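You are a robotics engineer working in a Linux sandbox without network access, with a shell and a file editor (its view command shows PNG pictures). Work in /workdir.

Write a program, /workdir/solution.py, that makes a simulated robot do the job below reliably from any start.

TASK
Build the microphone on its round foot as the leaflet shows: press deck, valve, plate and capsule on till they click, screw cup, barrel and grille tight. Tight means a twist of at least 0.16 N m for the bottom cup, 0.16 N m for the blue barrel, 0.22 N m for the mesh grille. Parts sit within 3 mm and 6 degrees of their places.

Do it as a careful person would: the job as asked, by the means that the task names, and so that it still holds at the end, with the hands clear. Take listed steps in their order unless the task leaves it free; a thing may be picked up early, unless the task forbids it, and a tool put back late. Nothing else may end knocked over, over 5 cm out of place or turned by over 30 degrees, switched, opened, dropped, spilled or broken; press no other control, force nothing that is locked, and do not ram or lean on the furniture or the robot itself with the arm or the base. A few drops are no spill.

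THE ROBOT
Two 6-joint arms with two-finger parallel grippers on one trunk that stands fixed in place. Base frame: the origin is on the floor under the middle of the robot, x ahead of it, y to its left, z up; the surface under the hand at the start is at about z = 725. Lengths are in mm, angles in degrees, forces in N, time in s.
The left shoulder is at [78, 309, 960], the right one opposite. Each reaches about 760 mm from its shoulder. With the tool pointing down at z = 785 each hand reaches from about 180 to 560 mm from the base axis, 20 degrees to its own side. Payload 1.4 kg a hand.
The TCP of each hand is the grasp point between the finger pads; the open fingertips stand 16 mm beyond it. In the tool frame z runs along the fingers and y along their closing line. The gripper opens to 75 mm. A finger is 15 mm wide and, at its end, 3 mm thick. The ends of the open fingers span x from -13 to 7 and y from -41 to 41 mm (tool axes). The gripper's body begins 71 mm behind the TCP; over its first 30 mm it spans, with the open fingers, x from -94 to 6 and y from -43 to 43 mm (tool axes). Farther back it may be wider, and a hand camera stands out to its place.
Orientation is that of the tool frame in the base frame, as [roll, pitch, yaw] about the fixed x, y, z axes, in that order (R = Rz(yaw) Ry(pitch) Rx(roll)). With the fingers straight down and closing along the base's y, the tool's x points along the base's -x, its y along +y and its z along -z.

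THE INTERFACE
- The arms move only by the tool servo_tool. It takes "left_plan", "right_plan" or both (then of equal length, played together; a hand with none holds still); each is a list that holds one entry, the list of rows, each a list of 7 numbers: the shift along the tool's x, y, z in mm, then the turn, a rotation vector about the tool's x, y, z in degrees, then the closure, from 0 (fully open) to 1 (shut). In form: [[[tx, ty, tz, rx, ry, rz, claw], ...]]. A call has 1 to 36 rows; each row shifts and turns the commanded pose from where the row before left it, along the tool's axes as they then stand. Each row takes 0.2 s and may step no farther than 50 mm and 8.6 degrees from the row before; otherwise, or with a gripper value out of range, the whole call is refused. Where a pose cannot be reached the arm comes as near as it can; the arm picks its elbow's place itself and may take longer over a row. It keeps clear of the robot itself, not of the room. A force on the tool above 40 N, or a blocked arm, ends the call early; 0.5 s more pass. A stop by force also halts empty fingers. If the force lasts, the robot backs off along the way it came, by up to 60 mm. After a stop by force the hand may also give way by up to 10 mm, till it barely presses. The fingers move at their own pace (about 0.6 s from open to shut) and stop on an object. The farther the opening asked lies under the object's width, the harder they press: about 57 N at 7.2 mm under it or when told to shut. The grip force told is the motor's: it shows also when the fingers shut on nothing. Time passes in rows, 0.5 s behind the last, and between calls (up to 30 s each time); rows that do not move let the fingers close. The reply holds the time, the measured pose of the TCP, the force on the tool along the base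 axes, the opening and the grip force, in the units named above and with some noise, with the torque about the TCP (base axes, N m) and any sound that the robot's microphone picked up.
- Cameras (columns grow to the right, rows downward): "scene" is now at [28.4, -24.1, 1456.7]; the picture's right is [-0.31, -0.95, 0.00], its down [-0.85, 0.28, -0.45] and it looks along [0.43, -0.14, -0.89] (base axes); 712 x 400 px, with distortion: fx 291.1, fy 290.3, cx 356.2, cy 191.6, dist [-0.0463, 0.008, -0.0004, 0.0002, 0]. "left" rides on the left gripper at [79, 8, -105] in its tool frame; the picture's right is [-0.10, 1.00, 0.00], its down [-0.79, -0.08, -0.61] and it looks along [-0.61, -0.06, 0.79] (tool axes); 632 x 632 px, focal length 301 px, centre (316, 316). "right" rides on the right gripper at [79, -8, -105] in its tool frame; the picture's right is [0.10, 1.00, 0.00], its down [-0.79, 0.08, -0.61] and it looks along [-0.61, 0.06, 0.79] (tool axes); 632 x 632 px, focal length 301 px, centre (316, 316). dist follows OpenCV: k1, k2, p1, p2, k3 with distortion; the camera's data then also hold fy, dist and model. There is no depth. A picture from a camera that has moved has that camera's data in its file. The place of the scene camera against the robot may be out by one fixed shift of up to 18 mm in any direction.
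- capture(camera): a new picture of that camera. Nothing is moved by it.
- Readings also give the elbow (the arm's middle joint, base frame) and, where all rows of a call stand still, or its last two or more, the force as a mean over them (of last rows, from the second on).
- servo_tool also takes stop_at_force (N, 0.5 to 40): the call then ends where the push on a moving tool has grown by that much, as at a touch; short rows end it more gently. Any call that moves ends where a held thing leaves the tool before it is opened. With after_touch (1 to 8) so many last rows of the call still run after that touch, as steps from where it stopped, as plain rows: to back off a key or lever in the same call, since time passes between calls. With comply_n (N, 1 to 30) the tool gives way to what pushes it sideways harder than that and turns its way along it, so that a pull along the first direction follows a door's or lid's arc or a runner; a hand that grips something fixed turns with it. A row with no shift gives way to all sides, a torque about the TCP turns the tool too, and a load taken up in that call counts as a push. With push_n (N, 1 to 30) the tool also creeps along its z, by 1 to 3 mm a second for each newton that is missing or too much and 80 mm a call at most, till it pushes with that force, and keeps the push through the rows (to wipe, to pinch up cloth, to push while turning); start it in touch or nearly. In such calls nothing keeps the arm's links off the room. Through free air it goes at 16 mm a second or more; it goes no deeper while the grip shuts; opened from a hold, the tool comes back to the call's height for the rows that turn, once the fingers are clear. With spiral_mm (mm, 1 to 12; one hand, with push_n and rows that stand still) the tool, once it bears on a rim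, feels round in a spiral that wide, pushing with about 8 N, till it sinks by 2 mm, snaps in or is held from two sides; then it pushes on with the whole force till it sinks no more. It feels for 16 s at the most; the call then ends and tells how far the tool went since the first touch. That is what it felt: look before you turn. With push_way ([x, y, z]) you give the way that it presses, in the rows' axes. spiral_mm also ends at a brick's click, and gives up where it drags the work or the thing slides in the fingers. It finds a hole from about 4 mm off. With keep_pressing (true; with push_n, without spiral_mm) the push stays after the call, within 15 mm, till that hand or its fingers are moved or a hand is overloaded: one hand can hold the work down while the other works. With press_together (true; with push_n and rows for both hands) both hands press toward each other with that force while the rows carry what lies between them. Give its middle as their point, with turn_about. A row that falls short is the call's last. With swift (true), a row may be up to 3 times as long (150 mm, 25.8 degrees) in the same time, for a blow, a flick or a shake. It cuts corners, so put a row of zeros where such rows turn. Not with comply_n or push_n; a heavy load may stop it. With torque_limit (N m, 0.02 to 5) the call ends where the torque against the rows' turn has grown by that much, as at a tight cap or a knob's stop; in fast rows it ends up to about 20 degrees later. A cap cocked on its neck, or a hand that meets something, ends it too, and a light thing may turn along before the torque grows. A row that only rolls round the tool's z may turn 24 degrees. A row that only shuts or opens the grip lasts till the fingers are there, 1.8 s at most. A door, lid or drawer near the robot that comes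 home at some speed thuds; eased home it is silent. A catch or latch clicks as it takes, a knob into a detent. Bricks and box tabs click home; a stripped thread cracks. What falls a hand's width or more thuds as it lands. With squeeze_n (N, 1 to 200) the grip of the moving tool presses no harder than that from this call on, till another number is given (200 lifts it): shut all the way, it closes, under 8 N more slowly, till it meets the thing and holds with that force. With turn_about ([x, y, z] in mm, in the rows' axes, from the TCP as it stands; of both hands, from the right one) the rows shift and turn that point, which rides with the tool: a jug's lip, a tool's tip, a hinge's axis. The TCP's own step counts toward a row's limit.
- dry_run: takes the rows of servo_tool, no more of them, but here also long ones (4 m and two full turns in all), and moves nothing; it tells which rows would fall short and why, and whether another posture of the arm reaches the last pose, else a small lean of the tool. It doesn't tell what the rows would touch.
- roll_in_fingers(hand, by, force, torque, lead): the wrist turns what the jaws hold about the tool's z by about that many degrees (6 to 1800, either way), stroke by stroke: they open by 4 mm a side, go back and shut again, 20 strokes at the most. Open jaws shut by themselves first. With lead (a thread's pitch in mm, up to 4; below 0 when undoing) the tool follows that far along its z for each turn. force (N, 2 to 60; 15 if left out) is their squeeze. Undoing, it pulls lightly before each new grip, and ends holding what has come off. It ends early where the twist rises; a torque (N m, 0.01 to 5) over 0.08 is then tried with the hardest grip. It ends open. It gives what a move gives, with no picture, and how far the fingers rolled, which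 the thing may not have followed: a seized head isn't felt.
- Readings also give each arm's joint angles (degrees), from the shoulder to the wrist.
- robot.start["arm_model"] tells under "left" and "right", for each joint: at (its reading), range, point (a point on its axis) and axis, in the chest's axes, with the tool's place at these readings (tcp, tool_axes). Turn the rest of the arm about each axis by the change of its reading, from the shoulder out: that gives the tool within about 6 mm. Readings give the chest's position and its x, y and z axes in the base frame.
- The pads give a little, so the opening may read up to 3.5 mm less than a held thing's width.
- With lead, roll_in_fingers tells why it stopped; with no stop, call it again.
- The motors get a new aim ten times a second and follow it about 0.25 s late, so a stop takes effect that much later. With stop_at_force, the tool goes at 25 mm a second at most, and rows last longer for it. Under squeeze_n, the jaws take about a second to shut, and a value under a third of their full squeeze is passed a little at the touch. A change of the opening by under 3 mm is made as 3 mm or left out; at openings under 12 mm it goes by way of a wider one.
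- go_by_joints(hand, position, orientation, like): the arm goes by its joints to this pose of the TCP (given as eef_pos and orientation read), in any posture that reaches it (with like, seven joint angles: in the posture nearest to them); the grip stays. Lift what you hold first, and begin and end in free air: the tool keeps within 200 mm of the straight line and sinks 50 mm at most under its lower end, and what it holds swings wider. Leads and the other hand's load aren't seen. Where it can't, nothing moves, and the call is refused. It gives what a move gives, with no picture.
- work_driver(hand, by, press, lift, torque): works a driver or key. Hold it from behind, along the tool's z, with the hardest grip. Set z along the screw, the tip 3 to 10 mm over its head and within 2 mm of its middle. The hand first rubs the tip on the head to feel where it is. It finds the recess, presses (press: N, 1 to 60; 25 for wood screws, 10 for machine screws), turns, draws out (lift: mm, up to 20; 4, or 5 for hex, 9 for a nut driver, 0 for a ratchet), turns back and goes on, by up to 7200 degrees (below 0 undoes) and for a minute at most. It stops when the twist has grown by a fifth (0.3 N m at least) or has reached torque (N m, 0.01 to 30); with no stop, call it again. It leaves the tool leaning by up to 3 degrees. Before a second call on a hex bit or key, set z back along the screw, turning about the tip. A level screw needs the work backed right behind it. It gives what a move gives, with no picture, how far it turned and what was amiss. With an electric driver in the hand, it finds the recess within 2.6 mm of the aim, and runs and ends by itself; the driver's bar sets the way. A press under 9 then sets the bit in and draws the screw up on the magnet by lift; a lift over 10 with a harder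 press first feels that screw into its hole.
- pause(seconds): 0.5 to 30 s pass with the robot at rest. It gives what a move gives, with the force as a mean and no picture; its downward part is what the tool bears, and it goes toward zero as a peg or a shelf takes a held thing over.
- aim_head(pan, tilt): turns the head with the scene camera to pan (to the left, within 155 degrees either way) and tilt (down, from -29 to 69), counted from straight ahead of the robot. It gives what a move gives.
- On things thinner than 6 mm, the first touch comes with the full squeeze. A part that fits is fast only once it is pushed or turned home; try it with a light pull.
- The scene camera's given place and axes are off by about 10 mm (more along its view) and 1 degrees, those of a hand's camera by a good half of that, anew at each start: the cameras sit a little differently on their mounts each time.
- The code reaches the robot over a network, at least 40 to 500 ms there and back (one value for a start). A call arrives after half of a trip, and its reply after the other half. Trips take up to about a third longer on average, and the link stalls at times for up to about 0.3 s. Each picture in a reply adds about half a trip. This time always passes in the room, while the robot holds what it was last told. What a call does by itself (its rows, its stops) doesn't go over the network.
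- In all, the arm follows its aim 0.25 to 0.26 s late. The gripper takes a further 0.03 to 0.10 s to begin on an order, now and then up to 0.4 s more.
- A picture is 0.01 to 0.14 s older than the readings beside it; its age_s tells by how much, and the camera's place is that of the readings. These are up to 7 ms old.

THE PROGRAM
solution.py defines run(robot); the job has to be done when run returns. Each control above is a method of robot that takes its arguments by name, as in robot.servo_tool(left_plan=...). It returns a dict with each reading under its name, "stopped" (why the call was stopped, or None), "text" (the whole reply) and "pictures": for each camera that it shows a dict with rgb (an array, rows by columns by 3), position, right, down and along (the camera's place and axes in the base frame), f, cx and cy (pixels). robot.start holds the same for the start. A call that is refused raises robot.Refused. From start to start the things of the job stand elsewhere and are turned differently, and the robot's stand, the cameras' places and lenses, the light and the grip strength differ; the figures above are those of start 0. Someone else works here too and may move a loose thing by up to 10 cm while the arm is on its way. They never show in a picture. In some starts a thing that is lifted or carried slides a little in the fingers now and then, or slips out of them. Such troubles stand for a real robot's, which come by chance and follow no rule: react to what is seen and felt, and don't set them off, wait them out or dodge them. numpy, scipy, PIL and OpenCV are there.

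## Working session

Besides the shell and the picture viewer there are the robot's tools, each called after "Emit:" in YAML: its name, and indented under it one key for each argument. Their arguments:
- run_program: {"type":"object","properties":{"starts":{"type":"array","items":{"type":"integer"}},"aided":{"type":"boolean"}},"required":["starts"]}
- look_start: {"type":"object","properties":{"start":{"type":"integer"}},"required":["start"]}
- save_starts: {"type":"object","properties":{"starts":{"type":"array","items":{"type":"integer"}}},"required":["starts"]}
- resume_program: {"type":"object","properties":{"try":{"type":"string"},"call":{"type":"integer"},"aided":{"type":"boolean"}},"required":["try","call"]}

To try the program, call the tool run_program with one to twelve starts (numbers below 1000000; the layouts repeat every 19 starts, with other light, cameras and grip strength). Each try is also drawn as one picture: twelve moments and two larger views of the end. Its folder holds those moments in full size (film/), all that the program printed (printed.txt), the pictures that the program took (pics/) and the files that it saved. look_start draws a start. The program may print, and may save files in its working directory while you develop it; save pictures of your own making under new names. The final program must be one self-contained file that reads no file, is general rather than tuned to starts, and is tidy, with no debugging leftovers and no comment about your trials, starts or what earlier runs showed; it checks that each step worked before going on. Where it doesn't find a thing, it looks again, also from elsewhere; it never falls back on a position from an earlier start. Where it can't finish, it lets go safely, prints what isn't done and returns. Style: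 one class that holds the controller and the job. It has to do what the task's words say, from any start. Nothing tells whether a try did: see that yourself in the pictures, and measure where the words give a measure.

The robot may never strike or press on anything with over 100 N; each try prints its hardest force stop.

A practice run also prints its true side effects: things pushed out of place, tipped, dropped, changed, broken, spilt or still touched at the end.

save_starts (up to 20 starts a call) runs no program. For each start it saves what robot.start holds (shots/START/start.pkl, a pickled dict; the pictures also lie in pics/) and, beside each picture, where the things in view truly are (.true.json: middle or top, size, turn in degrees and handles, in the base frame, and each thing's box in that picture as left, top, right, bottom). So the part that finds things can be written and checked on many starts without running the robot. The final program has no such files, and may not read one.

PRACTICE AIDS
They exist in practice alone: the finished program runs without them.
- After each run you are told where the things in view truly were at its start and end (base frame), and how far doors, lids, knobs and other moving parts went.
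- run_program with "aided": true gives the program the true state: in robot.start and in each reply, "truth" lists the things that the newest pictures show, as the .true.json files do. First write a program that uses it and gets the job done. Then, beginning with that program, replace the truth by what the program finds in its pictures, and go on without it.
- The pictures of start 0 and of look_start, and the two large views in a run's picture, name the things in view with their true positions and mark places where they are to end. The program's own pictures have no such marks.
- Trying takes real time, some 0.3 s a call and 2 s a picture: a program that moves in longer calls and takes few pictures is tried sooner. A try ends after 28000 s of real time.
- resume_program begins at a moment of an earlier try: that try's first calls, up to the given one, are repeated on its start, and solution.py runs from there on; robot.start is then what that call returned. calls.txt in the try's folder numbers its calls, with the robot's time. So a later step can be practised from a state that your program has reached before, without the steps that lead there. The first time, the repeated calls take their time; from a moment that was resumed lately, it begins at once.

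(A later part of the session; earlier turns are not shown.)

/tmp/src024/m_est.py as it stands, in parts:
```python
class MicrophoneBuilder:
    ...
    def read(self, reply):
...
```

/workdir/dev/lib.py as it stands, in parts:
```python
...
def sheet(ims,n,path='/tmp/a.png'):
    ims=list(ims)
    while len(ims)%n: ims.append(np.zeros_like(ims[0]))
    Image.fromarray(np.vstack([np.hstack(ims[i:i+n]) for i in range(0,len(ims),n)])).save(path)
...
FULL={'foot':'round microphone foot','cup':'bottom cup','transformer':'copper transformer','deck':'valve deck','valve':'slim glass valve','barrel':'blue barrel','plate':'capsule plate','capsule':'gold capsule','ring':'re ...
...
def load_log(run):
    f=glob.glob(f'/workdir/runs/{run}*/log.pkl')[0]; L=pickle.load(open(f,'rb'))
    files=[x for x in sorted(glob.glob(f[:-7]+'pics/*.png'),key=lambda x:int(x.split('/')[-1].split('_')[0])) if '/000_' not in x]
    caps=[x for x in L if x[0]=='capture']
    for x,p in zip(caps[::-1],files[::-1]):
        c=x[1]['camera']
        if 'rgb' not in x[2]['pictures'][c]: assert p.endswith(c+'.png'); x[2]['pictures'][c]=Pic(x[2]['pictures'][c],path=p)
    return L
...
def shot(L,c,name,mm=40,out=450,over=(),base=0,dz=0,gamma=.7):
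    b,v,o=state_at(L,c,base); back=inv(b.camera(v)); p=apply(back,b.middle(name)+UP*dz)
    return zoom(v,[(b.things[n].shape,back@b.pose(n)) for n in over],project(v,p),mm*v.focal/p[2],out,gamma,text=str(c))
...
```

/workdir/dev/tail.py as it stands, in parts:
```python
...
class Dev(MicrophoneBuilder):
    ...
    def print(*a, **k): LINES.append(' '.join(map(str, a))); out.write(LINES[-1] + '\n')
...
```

```bash
cd /workdir && cat src/c_parts.py; cat /tmp/v1.py; cat dev/lib.py
```

```text
# ---------------------------------------------------------------- the things of the job

ROUND = ("foot", "cup", "transformer", "valve", "barrel", "plate", "ring", "grille", "windscreen", "stand")

# What lies round the board, in its frame: the leaflet behind it, a cloth on its left and a tray of cables on its right.
CLUTTER = [box(*sides, shows=False, step=60) for sides in (
    ((175, 330), (-300, 300), (0, 325)), ((-140, 260), (388, 750), (0, 75)), ((-140, 260), (-750, -360), (0, 31)))]

SHAPES = {
    "board": [box((-150, 150), (-340, 340), (11.9, 12), crease=0, step=6),
              box((-150, 150), (-340, 340), (0, 11.9), shows=False, step=60), *CLUTTER],
    "foot": [lathe([(0, 0), (60, 0), (62, 2, 0), (62, 7, .5), (52.3, 14.3, .3), (8, 19.7, .2), (8, 34.8, .2),
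                    (12.6, 34.8), (12.6, 40.4), (4.6, 40.4, .3), (4.6, 47.5, .3), (3.5, 49), (0, 49)])],
    "cup": [lathe([(0, 0), (16, 0), (23.5, 5.3), (23.5, 18), (19.8, 18, .5), (19.8, 27, .3), (19.3, 28),
                   (15.4, 28), (14.7, 27, .3), (14.7, 18), (0, 18)])],
    "transformer": [lathe([(0, 0), (13.2, 0), (13.9, .8, 0), (13.9, 12.1), (13.9, 18.3), (13.9, 21, .3),
                           (13, 22, .5), (0, 22)])],
    "deck": [lathe([(0, 0), (18.4, 0, 0), (19.4, 1.3), (19.4, 15.5), (0, 15.5)]),
             lathe([(5.3, 15.5, 0), (9.2, 15.5), (9.2, 22, .6), (5.5, 22)], frame(p=(0, -6.3, 0))),
             *(convex([(s * x, 10 + t * y, z) for x in (8.2, 14.2)
                       for y, z in ((1.1, 15.5), (3.4, 15.5), (3.4, 29.3), (2.9, 29.3), (1.1, 26.1))], crease=.3)
               for s in (-1, 1) for t in (-1, 1))],
    "valve": [lathe([(0, 6), (7.2, 6, .5), (9, 8, 0), (9, 36, 0), (7.3, 40, 0), (4, 41.7, 0), (1.6, 42.2, 0),
                     (1.2, 45, 0), (0, 45)], clear=True),
              lathe([(0, 13.5), (7.2, 13.5), (7.2, 14.4), (5.9, 14.4, .3), (5.9, 31.2, .3), (7.2, 31.2),
                     (7.2, 32.1), (0, 32.1)]),
              lathe([(0, 36.3), (7.2, 36.3), (7.2, 40, 0), (5, 40.8, 0), (0, 41.2)]),
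              lathe([(0, 0), (5, 0), (5, 13.5), (0, 13.5)], clear=True, shows=False)],
    "card": [box((-12.1, 12.1), (-.9, .9), (0, 60), crease=.6), box((-5, 5), (-4.1, 4.1), (20, 28)),
             box((-9, 9), (-1, 1), (0, 6), crease=.5),
             *(box((-4, 4), (-3.2, 3.2), (z - 1.2, z + 1.2), crease=.6) for z in (33.4, 38.4))],
    "barrel": [lathe([(21.5, 0), (23.5, 0), (23.5, 3.1), (23.5, 5.2), (23.5, 84), (23.5, 86), (23.5, 90.5),
                      (20.5, 90.5), (19.7, 108), (16.7, 108), (16.7, 100), (21.5, 88)])],
    "plate": [lathe([(0, 0), (15.1, 0), (15.1, 5.6), (19.4, 5.6), (19.4, 14.5), (2.7, 14.5), (2.7, 21.5, .5),
                     (2, 23, .5), (0, 23)])],
    "capsule": [lathe([(3.4, 0), (8.8, 0), (8.8, 10.6), (3.4, 10.6)]),
                lathe([(0, -5), (14.9, -5), (14.9, 5), (0, 5)], frame(turn("x", 90), (0, 0, 25)))],
    "ring": [lathe([(22, 0), (24.4, 0), (24.9, .6, 0), (24.9, 8.4, .3), (24.4, 9, .5), (22, 9, .5),
                    (21.3, 8.4, .3), (21.3, .6, 0)])],
    "grille": [lathe([(21.6, 0), (23.5, 0), (23.5, 12.4), (23.2, 52.4), (23.5, 56), (20.9, 59.9, 0),
                      (13.9, 64.2, 0), (6, 65.7, 0), (0, 66), (0, 12.7), (21.6, 12.7)])],
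    "windscreen": [lathe([(23, 0), (28.1, 0), (30, 4, 0), (30, 41.2, 0), (27.25, 49), (18, 51.9, 0), (9, 53.5, 0),
                          (0, 54), (0, 45), (23, 45)])],
    "rack": [box((-16, 16), (s * 1.1, s * 9.1), (0, 12)) for s in (-1, 1)],
    "stand": [lathe([(5.3, 0), (14, 0), (14, 8), (5.3, 8)])],
}


def part(width, grips, slant, on=None, seat=(0, 0, 0), rims=(0,), over=0, joint="drop", push=0, top=None,
         squeeze=200, give=0):
    """How a part is handled.

    grips: height on its axis and tool z of the pinch, best first. slant: the most that the tool may stand
    off its axis. seat: its place in the frame of the part that it goes on. rims, over: how far above the
    seat it has to get past a rim, and is clear of the work. push: the force that takes it home. top: where
    fingertips press on it, and their opening. give: how far a soft part is squeezed."""
    return Record(**locals(), entry=rims[0], thread=4.6 * (joint == "screw"))


PARTS = {
    "foot": part(25.2, [(37.6, 3)], 50),
    "cup": part(47, [(12, 8), (13, 10.5)], 0, "foot", (0, 0, 40.4), [8.6], 9, "screw"),
    "transformer": part(27.8, [(17, 11), (19, 11), (12, 8)], 40, "cup", (0, 0, 18), [10], 10),
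    "deck": part(38.8, [(10.5, 10.5), (11.5, 11.5)], 25, "cup", (0, 0, 28), [12], 12, "click", 26, (0, -6.3, 22, 11)),
    "valve": part(17.8, [(30.5, 7), (28.5, 10), (28.5, 11.7), (35, 9), (22, 9), (16, 9)], 70, "deck", (0, -6.3, 17), [6], 13,
                  "click", 16, (0, 0, 42, 4), squeeze=40),
    "card": part(1.6, [(54, 8)], 30, "deck", (0, 10, 15.5), [9.5], 46),
    "barrel": part(47, [(76, 2), (66, 2), (54, 2)], 0, "cup", (0, 0, 18), [39.3, 25.3], 86, "screw"),
    "plate": part(38.8, [(12.5, 12.5), (11.5, 11.5)], 15, "barrel", (0, 0, 102.4), [5.6], 6, "click", 24, (0, 0, 14.5, 14)),
    "capsule": part(29.8, [(25, 7), (25, 11.5), (25, 13.5)], 90, "plate", (0, 0, 14.5), [8.5], 9, "click", 21, (0, 0, 39.9, 0)),
    "ring": part(49.8, [(5.5, 12), (7, 12.5), (8, 13)], 25, "barrel", (0, 0, 90.5), [26.4], 67),
    "grille": part(47, [(30, 3), (40, 3)], 0, "barrel", (0, 0, 99.5), [17.4], 58, "screw"),
    "windscreen": part(60, [(30, 3), (38, 6)], 20, "grille", (0, 0, 21), [36], 45, "push", 8, give=3.5),
}

# How much wider than a part the fingers open for it, the least room that they keep, and what that choice costs.
OPENINGS = [(22, 0.9, 0), (14, 0.9, 5), (9, 0.9, 10), (6, 0.9, 15), (6, -1.5, 80)]

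# Sections of a finger: tool z, far and near tool x, thickness.
FINGERTIP = np.array([0, 0, 16.0])
FINGER = [(16, -5.95, 5.95, 2.76), (-11.1, -26.2, 6.2, 7.5), (-45, -47.3, 7.1, 21.1)]


@lru_cache(maxsize=64)
def gripper(width):
    """The fingers at an opening, and what else of the hand can hide things."""
    bodies = [convex([(x, side * (width / 2 + y), z) for z, far, near, thick in FINGER[k:k + 2]
                      for x, y in ((far, 0), (near, 0), (near, thick), (far, thick / 3))], crease=0)
              for side in (-1, 1) for k in (0, 1)]
    for body in bodies:
        body.edges = body.edges[(np.abs(body.edges[:, 5]) > 0.1) | (body.edges[:, 2] > 15)]
    roots = [box((-80, 10), (s * width / 2, s * (width / 2 + 26)), (-72, -44), shows=False) for s in (-1, 1)]
    return bodies + roots + [box((-94, 10), (-48, 48), (-200, -54), shows=False)]


# Balls that cover a finger (x, y from its pad, z, radius) and the rest of the hand, camera included.
FINGER_BALLS = np.array([(x, r, z, r) for z, far, r in ((14.6, -5.5, 1.4), (9, -9, 2), (2, -14, 2.6), (-8, -20, 3.6),
                                                        (-22, -29, 6), (-38, -42, 9), (-56, -78, 12))
                         for x in np.linspace(far, 6.5 - r, 3 + (z < -50))])
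HAND_BALLS = np.array([*((x, y, -86, 18) for x in (-78, -44, -10) for y in (-28, 0, 28)),
                       *((x, 0, -64, 9) for x in (-72, -48, -24, -2)),
                       (-44, 0, -120, 39), (-44, 0, -166, 48), (84, 0, -111, 21), (50, 0, -128, 9), (15, 0, -143, 9)])
ARM_BALLS = [(1, (0, 0, 130), 36), (2, (0, 0, 0), 55), (2, (80, 0, 55), 42), (2, (160, 0, 60), 46),
             (3, (0, 0, 0), 57), (3, (70, 0, 60), 58)]

# The robot's platform, mast and shoulders.
TRUNK = [box((-200, 190), (-420, 420), (600, 905)), box((-60, 50), (-45, 45), (895, 1500)),
         *(lathe([(0, -65), (70, -65), (70, 40), (0, 40)], frame(p=SHOULDERS[hand])) for hand in HANDS)]


def squeezed(name, way, width):
    """The shape of a soft part that is pressed to a width along a direction."""
    T = frame(np.eye(3) + min(width / PARTS[name].width - 1, 0) * np.outer(way, way))
    return [Record(**{**vars(body), "pose": T, "back": np.linalg.inv(T)}) for body in SHAPES[name]]


def body_points(body):
    """Points spread over a body's surface."""
    if body.planes is not None:
        return body.edges[:, :3]
    angle, r, z = body.rings[:, :3].T
    sides = apply(spin(np.arange(0, 360, 45)), np.insert(body.sides[::3, :2], 1, 0, 1))
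    return apply(body.pose, np.vstack([np.c_[r * np.cos(angle), r * np.sin(angle), z], *sides]))


@lru_cache(maxsize=None)
def model_of(name):
    """A thing's shape, points on its surface and on its hull, and a ball that holds it."""
    points = np.vstack([body_points(body) for body in SHAPES[name]])
    middle = (points.min(0) + points.max(0)) / 2
    ways = unit(np.random.default_rng(0).normal(size=(150, 3)))
    skin = points[np.unique(np.round(points / 6), axis=0, return_index=True)[1]]
    return Record(shape=SHAPES[name], middle=middle, radius=length(points - middle).max(), height=points[:, 2].max(),
                  skin=skin, hull=np.r_[points[np.unique((points @ ways.T).argmax(0))], skin[::len(skin) // 60 + 1]])


def shape_distance(shape, points, limit):
    """The distances of points from a shape, as far as they are under the limit."""
    result = np.full(points.shape[:-1], float(limit))
    for body in shape:
        near = ((points - body.middle) ** 2).sum(-1) < (body.radius + limit) ** 2
        result[near] = np.minimum(result[near], body_distance(body, points[near]))
    return result

exec(open('/workdir/dev/lib.py').read())
import sys
run,name,mm=sys.argv[1],sys.argv[2],float(sys.argv[3]); calls=list(map(int,sys.argv[4:]))
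L=load_log(run); ims=[]
for c in calls:
    if L[c][0]!='capture': print(c,'no capture'); continue
    ims.append(shot(L,c,name,mm,400,over=(name,)))
sheet(ims,4)
"""loads the sources into one namespace for offline work"""
import glob,pickle,sys,time
from PIL import Image
_src=''.join(open(_f).read() for _f in sorted(glob.glob('/workdir/src/[a-y]_*.py')))
import os; _p=f'/tmp/all{os.getpid()%7}.py'; open(_p,'w').write(_src); exec(compile(_src,_p,'exec'))
np.set_printoptions(precision=2, suppress=True, linewidth=200)
def sheet(ims,n,path='/tmp/a.png'):
    ims=list(ims)
    while len(ims)%n: ims.append(np.zeros_like(ims[0]))
    Image.fromarray(np.vstack([np.hstack(ims[i:i+n]) for i in range(0,len(ims),n)])).save(path)
def zoom(v,items,c,r,out=400,gamma=0.7,text='',blockers=()):
    z=out/(2*r); o=np.array(c)-r
    M=np.array([[z,0,(.5-o[0])*z-.5],[0,z,(.5-o[1])*z-.5]])
    im=cv2.warpAffine((255*(v.rgb/255.)**gamma).astype(np.uint8),M,(out,out),flags=cv2.INTER_CUBIC)
    for k,(sh,T) in enumerate(items):
        P,D,W=visible_edges(v,sh,T,[b for j,b in enumerate(items) if j!=k]+list(blockers))
        for u in (project(v,apply(T,P))-o+.5)*z-.5:
            if 0<=u[0]<out-1 and 0<=u[1]<out-1: im[int(u[1]+.5):int(u[1]+.5)+1+(z>3),int(u[0]+.5):int(u[0]+.5)+1+(z>3)]=[(255,0,255),(0,255,0),(0,255,255)][k%3]
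    im=np.ascontiguousarray(im[::-1,::-1])
    if text: cv2.putText(im,text,(3,14),0,.45,(0,0,0),3); cv2.putText(im,text,(3,14),0,.45,(255,255,0),1)
    return im
def view_of(pic): return make_view(pic['rgb'],pic['f'],np.array([pic['cx'],pic['cy']])-.5)
def read_pose(r,h): return frame(Rotation.from_euler('xyz',r[h+'_orientation'],degrees=True).as_matrix(),r[h+'_eef_pos'])
FULL={'foot':'round microphone foot','cup':'bottom cup','transformer':'copper transformer','deck':'valve deck','valve':'slim glass valve','barrel':'blue barrel','plate':'capsule plate','capsule':'gold capsule','ring':'red trim ring','grille':'mesh grille','windscreen':'yellow windscreen','card':'green circuit card','board':'microphone parts board'}
HEIGHT=dict(foot=49,cup=28,transformer=22,deck=30,valve=42,barrel=108,plate=23,capsule=40,ring=9,grille=66,windscreen=54,card=60,board=24)
import json
def truth_of(s):
    d={}
    for c in ['scene','left','right']:
        for t in json.load(open(f'/workdir/shots/{s}/pics/000_{c}.true.json'))['things']: d.setdefault(t['name'],t)
    return {n:d[f] for n,f in FULL.items() if f in d}
def true_pose(n,t):
    R=turn('z',t['yaw']+(90 if n in('board','barrel') else 0))@turn('x',t['tilt'])
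    return frame(R,t['centre'])@rise(-HEIGHT[n]/2)
def survey_of(s,cls=None):
    f=sorted(glob.glob(f'/workdir/runs/0[01][0-9]_start{s}/log.pkl')); f=[x for x in f if x.split('/')[-2][:3] in('008','009','010')][0]
    L=pickle.load(open(f,'rb'))
    class R: start=L[0][2]
    b=(cls or MicrophoneBuilder)(R); views=[]; T={}
    for n,k,o,st in L:
        for t in o.get('truth',[]): T[t['name']]=t
        if n=='capture': views.append(b.view_of(k['camera'],o['pictures'][k['camera']]))
        else: b.read(o)
        if len(views)==8: break
    return b,views,{n:T[f] for n,f in FULL.items() if f in T}
def true_pose2(n,t):
    if n=='barrel' and t['tilt']>60: return frame(turn('z',t['yaw'])@turn('y',90),t['centre'])@rise(-54)
    return true_pose(n,t)
SURV=[s for s in range(19) if glob.glob(f'/workdir/runs/008_start{s}')+glob.glob(f'/workdir/runs/009_start{s}')+glob.glob(f'/workdir/runs/010_start{s}')]
def plot(series,w=300,h=300,title='',lim=None,dots=False):
    im=np.full((h,w,3),255,np.uint8); P=np.vstack(series); lo,hi=(P.min(0),P.max(0)) if lim is None else map(np.array,lim)
    f=lambda p:((np.array(p)-lo)/(hi-lo+1e-9)*[w-20,-(h-20)]+[10,h-10])
    for a in (0,1):
        st=10**np.floor(np.log10((hi-lo)[a]+1e-9)); st=st/2 if (hi-lo)[a]/st<3 else st
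        for v in np.arange(np.ceil(lo[a]/st)*st,hi[a]+1e-9,st):
            p0,p1=lo.astype(float).copy(),hi.astype(float).copy(); p0[a]=p1[a]=v
            cv2.line(im,tuple(f(p0).astype(int)),tuple(f(p1).astype(int)),(215,215,215),1); cv2.putText(im,f'{v:g}'[:5],tuple((f(p0)+[1,-1]).astype(int)),0,.3,(90,90,90),1)
    C=[(255,0,0),(0,150,0),(0,0,255),(200,120,0),(200,0,200),(0,170,170),(0,0,0),(130,130,130),(120,60,0),(100,100,255)]
    for k,s in enumerate(series):
        if dots:
            for p in f(s): cv2.circle(im,tuple(p.astype(int)),2,C[k%10],-1)
        else: cv2.polylines(im,[(f(s)*16).astype(np.int32)],False,C[k%10],1,cv2.LINE_AA,4)
    cv2.putText(im,title,(30,12),0,.42,(0,0,0),1); return im
class Pic(dict):
    def __missing__(s,k): return np.array(Image.open(s['path']).convert('RGB'))
def load_log(run):
    f=glob.glob(f'/workdir/runs/{run}*/log.pkl')[0]; L=pickle.load(open(f,'rb'))
    files=[x for x in sorted(glob.glob(f[:-7]+'pics/*.png'),key=lambda x:int(x.split('/')[-1].split('_')[0])) if '/000_' not in x]
    caps=[x for x in L if x[0]=='capture']
    for x,p in zip(caps[::-1],files[::-1]):
        c=x[1]['camera']
        if 'rgb' not in x[2]['pictures'][c]: assert p.endswith(c+'.png'); x[2]['pictures'][c]=Pic(x[2]['pictures'][c],path=p)
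    return L
def state_at(L,c,base=0):
    """builder with the state just before capture c, and the view"""
    n,k,o,st=L[c-base]
    prev=[x for x in L[:c-base] if 'left_eef_pos' in x[2]]
    b=MicrophoneBuilder.__new__(MicrophoneBuilder); b.arms={h:Record(**a) for h,a in st['arms'].items()}
    b.cov=st['cov'].copy(); b.things={n:Record(**t,**vars(model_of(n))) for n,t in st['things'].items()}; vars(b).update(st['rest'])
    v=b.view_of(k['camera'],o['pictures'][k['camera']]); return b,v,o
def shot(L,c,name,mm=40,out=450,over=(),base=0,dz=0,gamma=.7):
    b,v,o=state_at(L,c,base); back=inv(b.camera(v)); p=apply(back,b.middle(name)+UP*dz)
    return zoom(v,[(b.things[n].shape,back@b.pose(n)) for n in over],project(v,p),mm*v.focal/p[2],out,gamma,text=str(c))
def surveyed(s,cls=None):
    st=pickle.load(open(f'/tmp/surv{s}.pkl','rb')); cls=cls or MicrophoneBuilder
    b=cls.__new__(cls); b.arms={h:Record(**a) for h,a in st['arms'].items()}; b.cov=st['cov']; b.fitted=[]; b.fallen=set()
    b.things={'board':Record(slot=st['board'][1],pose=st['board'][0],holder=None,lost=False,**vars(model_of('board')))}
    views=[]
    for h,q,rgb,f,c in st['views']:
        v=make_view(rgb,f,c); v.hand,v.q,v.grippers=h,q,{k:gripper(75.) for k in HANDS}; views.append(v)
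    return b,views,st['T']
def survey_of(s,cls=None):
    f=sorted(glob.glob(f'/workdir/runs/0[01][0-9]_start{s}/log.pkl')); f=[x for x in f if x.split('/')[-2][:3] in('008','009','010','014')][0]
    L=pickle.load(open(f,'rb'))
    class R: start=L[0][2]
    b=(cls or MicrophoneBuilder)(R); views=[]; T={}
    for n,k,o,st in L:
        for t in o.get('truth',[]): T[t['name']]=t
        if n=='capture': views.append(b.view_of(k['camera'],o['pictures'][k['camera']]))
        else: b.read(o)
        if len(views)==8: break
    return b,views,{n:T[f] for n,f in FULL.items() if f in T}
SURV=list(range(16))+[17]
```

```bash
cd /workdir && cat > /tmp/v2.py <<'E'
exec(open('/workdir/dev/lib.py').read())
import sys
run,name,mm=sys.argv[1],sys.argv[2],float(sys.argv[3]); calls=list(map(int,sys.argv[4:]))
L=load_log(run); ims=[]
for c in calls:
    if L[c][0]!='capture': print(c,'no capture'); continue
    ims.append(shot(L,c,name,mm,330,over=(name,)))
    t=[t for t in L[c][2].get('truth',[]) if t['name']==FULL[name]]
    print(c,[(x['centre'],x['yaw'],x['tilt']) for x in t])
sheet(ims,5)
E
OMP_NUM_THREADS=1 python /tmp/v2.py 024_start103 grille 110 693 695 701 703 710 714 718 720 722 724 732 734 744 746 755 757 763 767 769 774
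```

```text
693 [([311.0, -202.0, 748.0], -141.0, 90)]
695 [([311.0, -202.0, 748.0], -141.0, 90)]
701 [([314.0, -202.0, 804.0], 151.0, 90)]
703 [([260.0, -218.0, 790.0], 179.0, 90)]
710 [([310.0, -221.0, 749.0], -1.0, 90)]
714 [([311.0, -221.0, 749.0], -1.0, 90)]
718 [([311.0, -221.0, 749.0], -1.0, 90)]
720 [([311.0, -221.0, 749.0], -1.0, 90)]
722 [([311.0, -221.0, 749.0], -1.0, 90)]
724 [([311.0, -221.0, 749.0], -1.0, 90)]
732 [([311.0, -221.0, 749.0], -1.0, 90)]
734 [([311.0, -221.0, 749.0], -1.0, 90)]
744 [([311.0, -221.0, 749.0], -1.0, 90)]
746 [([311.0, -221.0, 749.0], -1.0, 90)]
755 [([313.0, -220.0, 797.0], 1.0, 91)]
757 [([262.0, 124.0, 786.0], -164.0, 177)]
763 [([260.0, 118.0, 758.0], -162.0, 180)]
767 [([260.0, 118.0, 758.0], -162.0, 180)]
769 [([260.0, 118.0, 758.0], -162.0, 180)]
774 [([260.0, 120.0, 815.0], -162.0, 179)]
```

View /tmp/a.png

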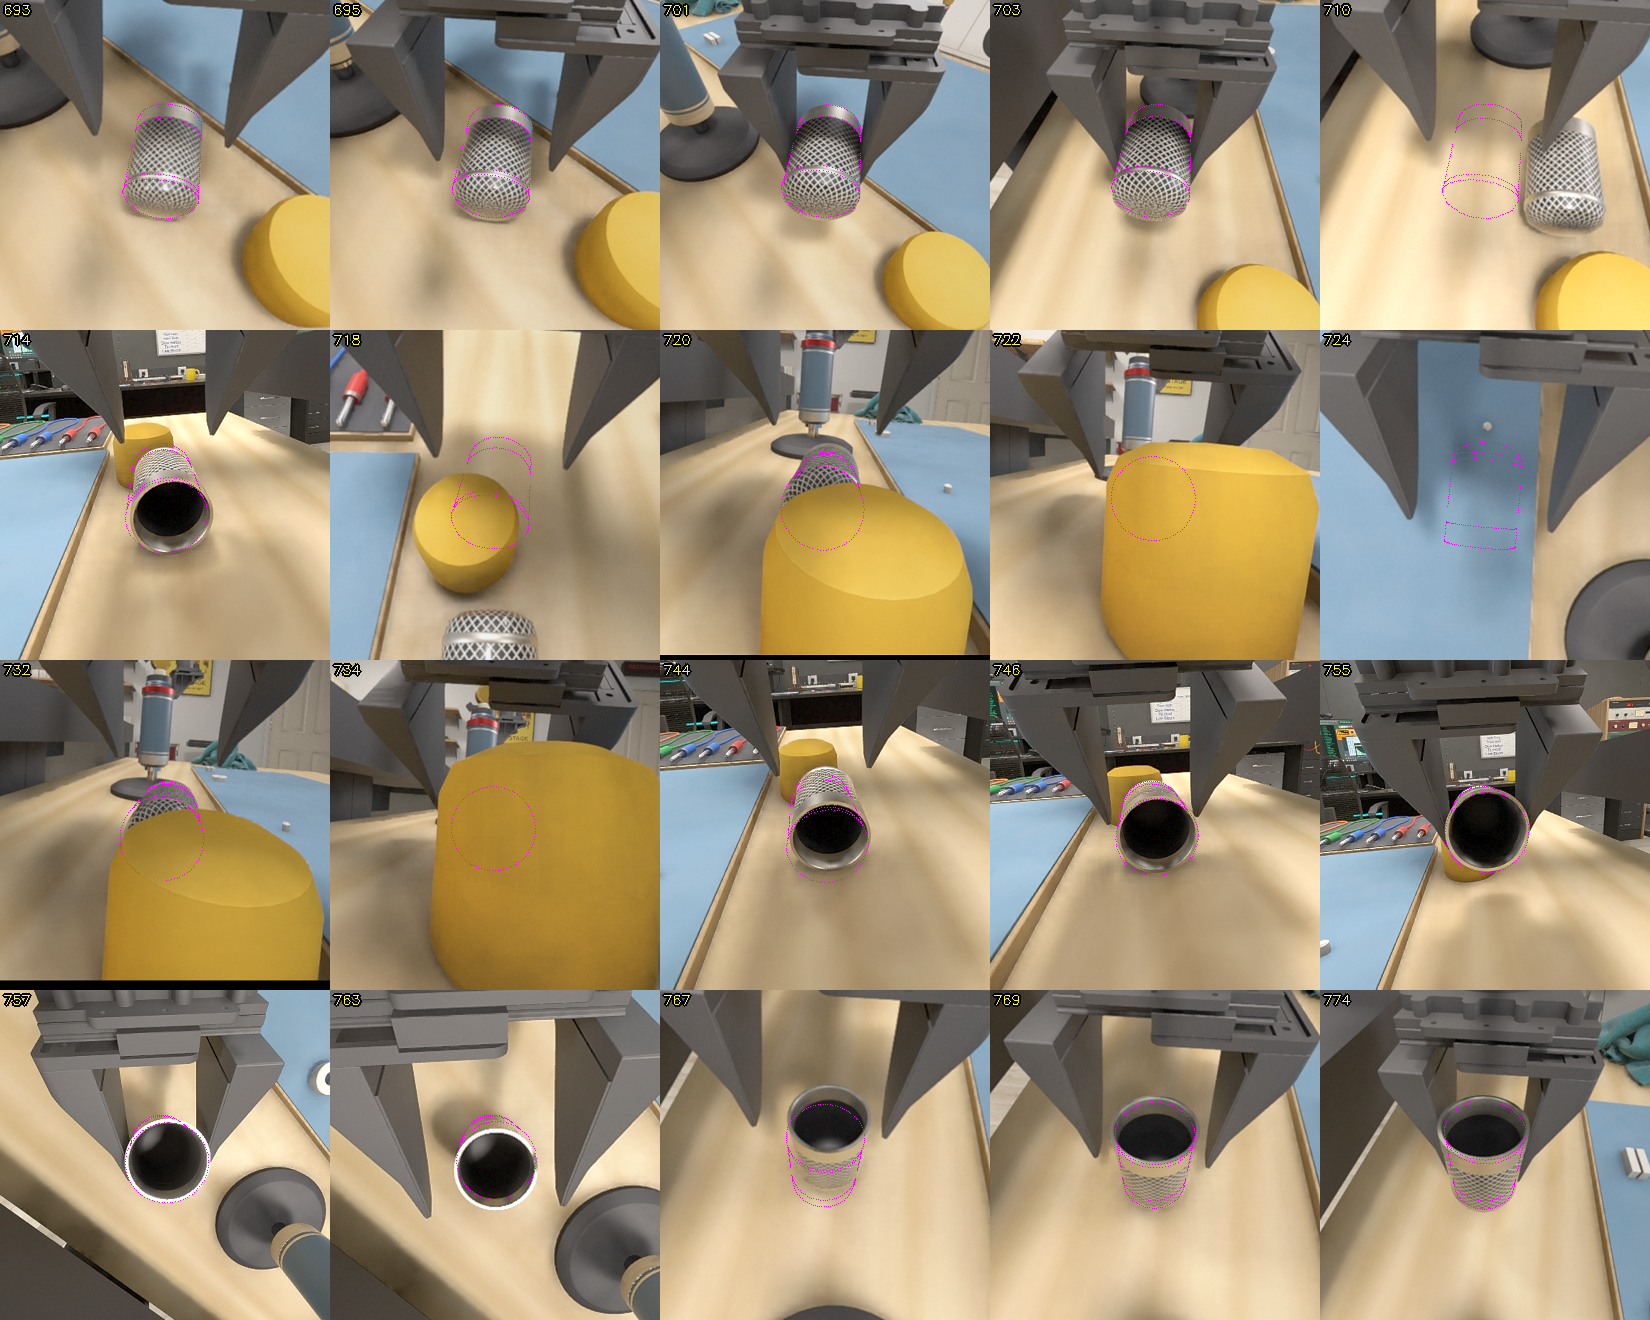

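```bash
cd /workdir && cat src/d_vision.py src/e_search.py; grep -n "TWIST\|STROKE\|PITCH" src/a_geo.py
```

```text
# ---------------------------------------------------------------- matching models to pictures

def gradients(rgb):
    smooth = cv2.GaussianBlur(rgb.astype(np.float32), (0, 0), 0.7)
    return cv2.Scharr(smooth, -1, 1, 0, scale=1 / 32), cv2.Scharr(smooth, -1, 0, 1, scale=1 / 32)


def make_view(rgb, focal, centre):
    grain = np.percentile(length(gradients(rgb)[0][::5, ::5]), 30)
    return Record(rgb=rgb, focal=focal, centre=centre, floor=max(3, 4 * grain) ** 2, maps={}, found={})


def blueness(rgb):
    red, _, blue = np.moveaxis(rgb.astype(np.float32), -1, 0)
    return (blue - red) / (blue + red + 30)


def project(view, points):
    return view.centre + view.focal * points[..., :2] / np.maximum(points[..., 2:], 1)


def in_picture(view, points):
    return (points[..., 2] > 30) & (np.abs(project(view, points) - view.centre) < view.centre - 5).all(-1)


def edge_normals(points, directions):
    along = unit(directions[..., :2] * points[..., 2:] - points[..., :2] * directions[..., 2:])
    return along[..., ::-1] * [-1, 1]


def edge_maps(view, blur=0):
    """For each of eight directions, how much more edge there is at a pixel than around it, in hundredths."""
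    if blur not in view.maps:
        if blur:
            maps = [cv2.GaussianBlur(np.float32(m), (0, 0), blur) * np.hypot(1, blur / 1.6) for m in edge_maps(view)]
        else:
            gx, gy = gradients(view.rgb)
            xx, xy, yy = (np.einsum("ijk,ijk->ij", a, b) for a, b in ((gx, gx), (gx, gy), (gy, gy)))
            maps = []
            for angle in np.arange(8) * np.pi / 8:
                c, s = np.float32(np.cos(angle)), np.float32(np.sin(angle))
                across = c * c * xx + 2 * c * s * xy + s * s * yy
                strength = 100 * across / (across + np.float32(1.5 * view.floor) + 6 * (xx + yy - across))
                maps.append(cv2.GaussianBlur(strength, (0, 0), 1.2) - cv2.blur(strength, (17, 17)))
        view.maps[blur] = np.array([m.round().astype(np.int8) for m in maps])
    return view.maps[blur]


def pixel_indices(view, pixels):
    return tuple(np.moveaxis(np.clip(pixels + 0.5, 0, 2 * view.centre).astype(int), -1, 0)[::-1])


def map_scores(view, pixels, normals, blur=0):
    ways = np.round(heading(normals) / 22.5).astype(int) % 8
    return edge_maps(view, blur)[(ways, *pixel_indices(view, pixels))] / np.float32(100)


def edge_marks(shading, floor, pixels, normals, reach):
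    """The offsets and strengths of the clearest picture edges along each normal."""
    offsets = np.arange(-reach, reach + 0.1, 0.5)
    at = (pixels[:, None] + offsets[:, None] * normals[:, None]).astype(np.float32)
    gx, gy = (cv2.remap(g, at, None, cv2.INTER_CUBIC) for g in shading)
    nx, ny = normals[:, None, :1], normals[:, None, 1:]
    across, along = length(gx * nx + gy * ny).astype(np.float32), length(gy * nx - gx * ny)[:, 1:-1]
    before, peak, after = across[:, :-2], across[:, 1:-1], across[:, 2:]
    strength = peak ** 2 / (peak ** 2 + floor + 4 * along ** 2) * ((peak >= before) & (peak > after))
    strength *= np.sqrt(peak / (cv2.dilate(across, np.ones((1, 13), np.uint8))[:, 1:-1] + 1e-6))
    offsets = offsets[1:-1] + (0.25 * (before - after) / np.minimum(before - 2 * peak + after, -1e-6)).clip(-1, 1)
    best = np.argsort(-strength, 1)[:, :4]
    return np.take_along_axis(offsets, best, 1), np.take_along_axis(strength, best, 1)


def visible_edges(view, shape, pose, blockers):
    """The outline of a shape at a pose in the camera's frame, less what the blockers hide."""
    points, directions, weights = outline(shape, inv(pose)[:3, 3])
    k = np.flatnonzero(in_picture(view, apply(pose, points)))
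    for other, other_pose in blockers:
        back = inv(other_pose)
        k = k[~hidden(other, apply(back @ pose, points[k]), back[:3, 3], 0.7)]
    return points[k], directions[k], weights[k]


def pixel_slopes(view, pose, points, normals):
    """How far the points' pixels move along the normals for a small motion of their shape."""
    seen = apply(pose, points)
    slopes = view.focal / seen[:, 2:] * np.c_[normals, -(normals * seen[:, :2]).sum(1) / seen[:, 2]] @ pose[:3, :3]
    return np.c_[slopes, np.cross(points, slopes)]


def coarse_shift(view, pose, prior, points, directions, weights):
    """The likeliest motion of a shape that shifts and scales its whole outline onto the picture's edges."""
    k, middle = slice(None, None, len(points) // 120 + 1), points.mean(0)
    seen, centre = apply(pose, points[k]), apply(pose, middle)
    normals, pixels = edge_normals(seen, directions[k] @ pose[:3, :3].T), project(view, seen)
    spokes = pixels - project(view, centre)
    extent = length(spokes).mean()
    nearer = -pose[2, :3] * extent / centre[2]
    slopes = np.vstack([pixel_slopes(view, pose, np.tile(middle, (2, 1)), np.eye(2)), np.r_[nearer, np.cross(middle, nearer)]])
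    doubt = slopes @ prior @ slopes.T + np.diag([1, 1, 0.1])
    u, v, w = np.minimum(3.5 * np.sqrt(doubt.diagonal()), (45, 45, 12)).astype(int)
    shifts = np.mgrid[-u:u + 1, -v:v + 1, -(w // 2) * 2:w + 1:2].reshape(3, -1).T
    oddness = (shifts @ np.linalg.inv(doubt) * shifts).sum(1)
    shifts, oddness = shifts[oddness < 16], oddness[oddness < 16]
    scores = map_scores(view, pixels + shifts[:, None, :2] + shifts[:, None, 2:] * spokes / extent, normals)
    best = (scores @ weights[k] / weights[k].sum() - 0.004 * oddness).argmax()
    return prior @ slopes.T @ np.linalg.solve(doubt, shifts[best])


def match(view, shape, pose, prior, blockers=(), blurs=(2.5, 1.5, 1.0, 0.8)):
    """Fits a shape near a pose in the camera's frame; None if too little of it is in view."""
    points, directions, weights = visible_edges(view, shape, pose, blockers)
    if weights.sum() < 15:
        return None
    x, firmness = coarse_shift(view, pose, prior, points, directions, weights), np.linalg.inv(prior)
    shading = gradients(view.rgb)
    for stage, blur in enumerate(blurs):
        moved = pose @ nudge(x)
        if stage % 2 == 0:
            points, directions, weights = visible_edges(view, shape, moved, blockers)
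            if weights.sum() < 15:
                return None
        seen = apply(moved, points)
        normals = edge_normals(seen, directions @ moved[:3, :3].T)
        offsets, strengths = edge_marks(shading, view.floor, project(view, seen), normals, int(2.5 * blur + 2))
        slopes, start = pixel_slopes(view, moved, points, normals), x
        trust = weights * np.minimum(1, 80 / seen[:, 2]) / (0.5 * blur) ** 2
        for _ in range(4):
            misses = offsets - (slopes @ (x - start))[:, None]
            pulls = strengths * np.exp(-0.5 * (misses / blur) ** 2)
            share = trust / (pulls.sum(1) + 0.12)
            information = slopes.T * (share * pulls.sum(1)) @ slopes
            x = x + np.linalg.solve(information + firmness, slopes.T @ (share * (pulls * misses).sum(1)) - firmness @ x)
    return Record(x=x, information=information, score=pulls.max(1) @ weights / weights.sum(),
                  size=weights.sum(), surprise=x @ firmness @ x)


def model_doubt(pose, points):
    """The covariance that flaws of the model and the lens leave in a fit of these points."""
    middle, eye = points.mean(0), inv(pose)[:3, 3]
    distance, extent = length(eye - middle), np.sqrt(points.var(0).sum())
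    flaw = 0.1 + distance / 2000
    to_shape = adjoint(frame(swing(UP, eye - middle), middle))
    return to_shape @ spread(flaw * np.array([1, 1, distance / extent]), 1.5 * flaw / extent / RAD) @ to_shape.T


def level_spread(pose, middle, shift, angle):
    """A covariance given along the base axes about a point of a thing, in the thing's own frame."""
    to_shape = adjoint(frame(pose[:3, :3].T, middle))
    return to_shape @ spread(shift, angle) @ to_shape.T



# ---------------------------------------------------------------- searching pictures for things

# Colours against the board's blue: means and deviations of log red/green, log blue/green and log brightness.
COLOURS = {"board": ((0.02, -0.02, -0.1), (0.04, 0.04, 0.4)), "table": ((0.42, -0.47, 0.1), (0.045, 0.08, 0.45)),
           "black": ((0.29, -0.19, -0.95), (0.04, 0.05, 0.35)), "grey": ((0.3, -0.26, -0.1), (0.04, 0.06, 0.45)),
           "blue": ((0.11, -0.09, -0.45), (0.05, 0.04, 0.25)), "yellow": ((0.54, -1.3, 0.15), (0.07, 0.17, 0.3)),
           "red": ((1.1, -0.1, -1.0), (0.35, 0.1, 0.45)), "green": ((-0.3, -0.52, -0.55), (0.18, 0.12, 0.35)),
           "copper": ((0.68, -0.68, -0.4), (0.08, 0.11, 0.4)), "gold": ((0.5, -0.98, -0.2), (0.07, 0.2, 0.5)),
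           "brown": ((0.55, -0.38, -1.1), (0.08, 0.06, 0.4)), "glass": ((0.22, -0.16, -0.65), (0.07, 0.06, 0.35))}

# The things in the order of the search: their colours, and how far from upright they rest, unless they fall and if so.
LOOKS = {"foot": (["black"], [0], []), "ring": (["red"], [0], []), "windscreen": (["yellow"], [0], [90, 180]),
         "card": (["green"], [0], [84, 96]), "transformer": (["copper"], [0], [90, 180]),
         "capsule": (["gold"], [98], [0]), "barrel": (["blue"], [0, 90, 90, 90], [180]),
         "plate": (["black"], [0], [155]), "rack": (["grey"], [0], []), "cup": (["grey"], [0], [90, 180]),
         "deck": (["grey", "brown"], [0], [90, 160]), "grille": ([], [0, 90, 90, 90], [180]),
         "valve": (["glass"], [0, 90, 90], []), "stand": (["grey"], [0], [])}


def colour_odds(view, colours, blue):
    """How likely each pixel is to show one of the colours and not the board, which has that blue, or the table."""
    hues = cv2.transform(np.log((cv2.blur(view.rgb, (3, 3)) + np.float32(10)) / blue),
                         np.float32([[1, -1, 0], [0, -1, 1], [0, 1, 0]]))

    def density(colour):
        mean, deviation = np.float32(COLOURS[colour])
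        off = cv2.transform(hues, np.c_[np.diag(1 / deviation), -mean / deviation])
        return np.exp(-0.5 * np.einsum("ijk,ijk->ij", off, off)) / np.sqrt(deviation.prod())
    own = sum(map(density, colours))
    return own / (own + density("board") + density("table") + 2)


def mesh_odds(view):
    """How likely each pixel is to show wire mesh, which has corners all over."""
    corners = cv2.cornerMinEigenVal(np.log(view.rgb.mean(2, dtype=np.float32) + 30), 5)
    corners = cv2.morphologyEx(corners, cv2.MORPH_OPEN, np.ones((11, 11), np.uint8))
    return corners ** 2 / (corners ** 2 + 0.006 ** 2)


def view_for(view, name):
    """The view in which to seek a thing: for the grille, the mesh is painted over, as any outline would fit its wires."""
    if name != "grille":
        return view
    odds = mesh_odds(view)
    paint = cv2.erode(odds, np.ones((3, 3), np.uint8))[..., None]
    rgb = np.uint8(view.rgb * (1 - paint) + paint * np.float32([120, 40, 160]))
    return Record(**{**vars(view), "rgb": rgb, "maps": {}, "odds": odds})


def pin_evidence(view, pose):
    """Above zero if the valve's pins, fine lines along its axis, show at the end where the pose has them."""
    along, across = np.mgrid[0.5:45.3:0.25, -9:9.1:0.25, 0:1][:2]
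    points = along * UP + across * unit(np.cross(UP, inv(pose)[:3, 3]))
    strip = np.log(cv2.remap(view.rgb, project(view, apply(pose, points)).astype(np.float32), None, cv2.INTER_CUBIC).mean(2) + 20)

    def lines(fine, coarse):
        detail = cv2.GaussianBlur(strip, (0, 0), fine[0], sigmaY=fine[1]) - cv2.GaussianBlur(strip, (0, 0), coarse[0], sigmaY=coarse[1])
        return np.log(np.abs(detail)[:, 16:-16].mean(1) + 0.005)
    profile = lines((1, 2), (3, 2)) - 0.7 * lines((2, 1), (2, 3))
    return (profile - profile[::-1])[13:48].mean()


@lru_cache(maxsize=None)
def templates(name):
    """A thing's outline, its directions and points within it, for every 10 degrees of slope and 15 of heading."""
    thing, table = model_of(name), np.zeros((19, 24, 3, 48, 3), np.float32)
    shares = (np.arange(48) + 0.5) / 48
    screen = np.random.default_rng(0).uniform(-1, 1, (600, 3)) * [thing.radius, thing.radius, 0]
    for i, j in np.ndindex(table.shape[:2]):
        if j and name in ROUND:
            table[i, j] = table[i, 0] @ turn("z", 15 * j).T
            continue
        R = turn("z", 15 * j) @ turn("y", 10 * i + 0.5)
        eye, inside = thing.middle + 280 * R[:, 2], thing.middle + screen @ R.T
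        points, directions, weights = outline(thing.shape, eye)
        k = np.searchsorted(np.cumsum(weights), shares * weights.sum())
        inside = np.r_[inside[hidden(thing.shape, inside + 0.3 * (inside - eye), eye)], [thing.middle]]
        table[i, j] = points[k], directions[k], np.resize(inside, (48, 3))
    return table


def template_scores(view, name, poses, blur):
    """Sums of the edge strength and the colour that a thing meets at many poses, each with its weight."""
    totals = np.zeros((4, len(poses)))
    centres = apply(poses, model_of(name).middle)
    k = np.flatnonzero(in_picture(view, centres) & (length(centres) < 500))
    poses, eyes = poses[k].astype(np.float32), -(centres[k, None] @ poses[k, :3, :3])[:, 0]
    rows = templates(name)[np.round(lean(eyes) / 10).astype(int), np.round(heading(eyes) / 15).astype(int) % 24]
    points = apply(poses, rows[:, 0])
    normals = edge_normals(points, rows[:, 1] @ np.swapaxes(poses[:, :3, :3], 1, 2))
    pixels = project(view, points)
    edge, face = pixel_indices(view, pixels), pixel_indices(view, project(view, apply(poses, rows[:, 2, ::2])))
    strengths = map_scores(view, pixels, normals, blur) * view.open[edge]
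    sums = strengths, view.open[edge], view.odds[face] * view.open[face], view.open[face]
    totals[:, k] = [values.mean(1) * np.minimum(1, (280 / length(eyes)) ** 3) for values in sums]
    return totals
213:STROKE = 150
214:PITCH = 1.5
215:TWIST = 0.5
```

```bash
cd /workdir && sed -i 's/mm,330,over/mm,400,over/; s/sheet(ims,5)/sheet(ims,4)/' /tmp/v2.py && OMP_NUM_THREADS=1 python /tmp/v2.py 024_start102 grille 55 774 775 777 778 787 788 1030 1031; grep -h "reconsider.*True" runs/02[1-4]*/full.txt | cut -c1-130 | sed 's/  */ /g' | head -50
```

```text
774 [([278.0, -27.0, 985.0], 30.0, 1)]
775 [([278.0, -27.0, 985.0], 30.0, 1)]
777 [([277.0, -27.0, 976.0], 30.0, 1)]
778 [([276.0, -27.0, 976.0], 30.0, 1)]
787 [([278.0, -27.0, 923.0], 30.0, 1)]
788 [([278.0, -27.0, 923.0], 30.0, 1)]
1030 [([262.0, -34.0, 915.0], -170.0, 0)]
1031 [([262.0, -34.0, 915.0], -170.0, 0)]
 reconsider cup True was 0.00 rival [0.29 0.68] shift [-74.39 63.41 0.89] turn 1
 reconsider valve True was 0.42 rival [0.28 0.51] shift [-0.43 -0.65 0.98] turn 173
 reconsider deck True was 0.00 rival [0.33 0.65] shift [-44.67 -28.81 1.1 ] turn 1
 reconsider plate True was 0.00 rival [0.43 0.78] shift [-32.45 55.53 0.42] turn 1
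 reconsider barrel True was 0.70 rival [0.23 0.79] shift [ -7.69 -24.1 -1.92] turn 176
 reconsider plate True was 0.00 rival [0.49 0.72] shift [-85.61 -18.02 0.11] turn 1
 reconsider grille True was 0.00 rival [0.25 0.33] shift [67.89 -0.24 13.85] turn 3
 reconsider valve True was 0.00 rival [0.27 0.33] shift [124.45 4.85 0.07] turn 7
 reconsider barrel True was 0.00 rival [0.26 0.38] shift [104.47 26.19 -2.03] turn 177
 reconsider barrel True was 0.00 rival [0.21 0.7 ] shift [37.18 -0.51 -0.61] turn 2
 reconsider valve True was 0.00 rival [0.32 0.56] shift [-0.94 17.95 -0.23] turn 135
 reconsider transformer True was 0.00 rival [0.3 0.75] shift [28.76 89.25 2.95] turn 0
 reconsider card True was 0.00 rival [0.22 0.64] shift [-11.53 -10.87 -25.03] turn 94
 reconsider valve True was 0.52 rival [0.3 0.6] shift [-0.51 0.6 2.03] turn 179
 reconsider grille True was 0.35 rival [0.28 0.52] shift [-0.14 10.33 1.28] turn 178
 reconsider card True was 0.34 rival [0.16 0.55] shift [23.53 28.27 1.89] turn 69
 reconsider grille True was 0.00 rival [0.28 0.44] shift [-3.17 9.1 0.77] turn 179
 reconsider grille True was 0.46 rival [0.31 0.54] shift [-0.75 0.25 0.15] turn 2
 reconsider barrel True was 0.00 rival [0.32 0.57] shift [-11.26 -2.57 1.32] turn 2
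 reconsider ring True was 0.00 rival [0.23 0.45] shift [ 23.79 -123.61 15.06] turn 36
 reconsider barrel True was 0.47 rival [0.28 0.54] shift [-0.1 -0.47 0.35] turn 1
 reconsider grille True was 0.32 rival [0.28 0.39] shift [-13.2 3.71 2.81] turn 177
 reconsider grille True was 0.48 rival [0.34 0.55] shift [ 0.04 -1.36 0.67] turn 0
 reconsider grille True was 0.40 rival [0.3 0.49] shift [-0.01 2.94 2.05] turn 175
 reconsider grille True was 0.00 rival [0.36 0.53] shift [65.69 -0.8 4.44] turn 3
 reconsider valve True was 0.51 rival [0.27 0.6 ] shift [-0.03 1.24 -0.68] turn 7
 reconsider grille True was 0.00 rival [0.3 0.39] shift [52.8 8.36 0.11] turn 175
 reconsider grille True was 0.58 rival [0.16 0.67] shift [ 2.92 -113.82 3.87] turn 17
 reconsider grille True was 0.00 rival [0.22 0.47] shift [ 0.59 102.26 -5.84] turn 159
 reconsider grille True was 0.00 rival [0.19 0.45] shift [97.41 90.88 14.21] turn 9
 reconsider grille True was 0.38 rival [0.29 0.47] shift [-1.15 -1.58 6.8 ] turn 0
 reconsider barrel True was 0.00 rival [0.24 0.75] shift [ 2.43 8.95 -0.34] turn 21
 reconsider deck True was 0.00 rival [0.29 0.67] shift [ 60.52 -66.08 2.17] turn 1
 reconsider barrel True was 0.41 rival [0.31 0.65] shift [ 1.64 1.04 -6.03] turn 9
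```

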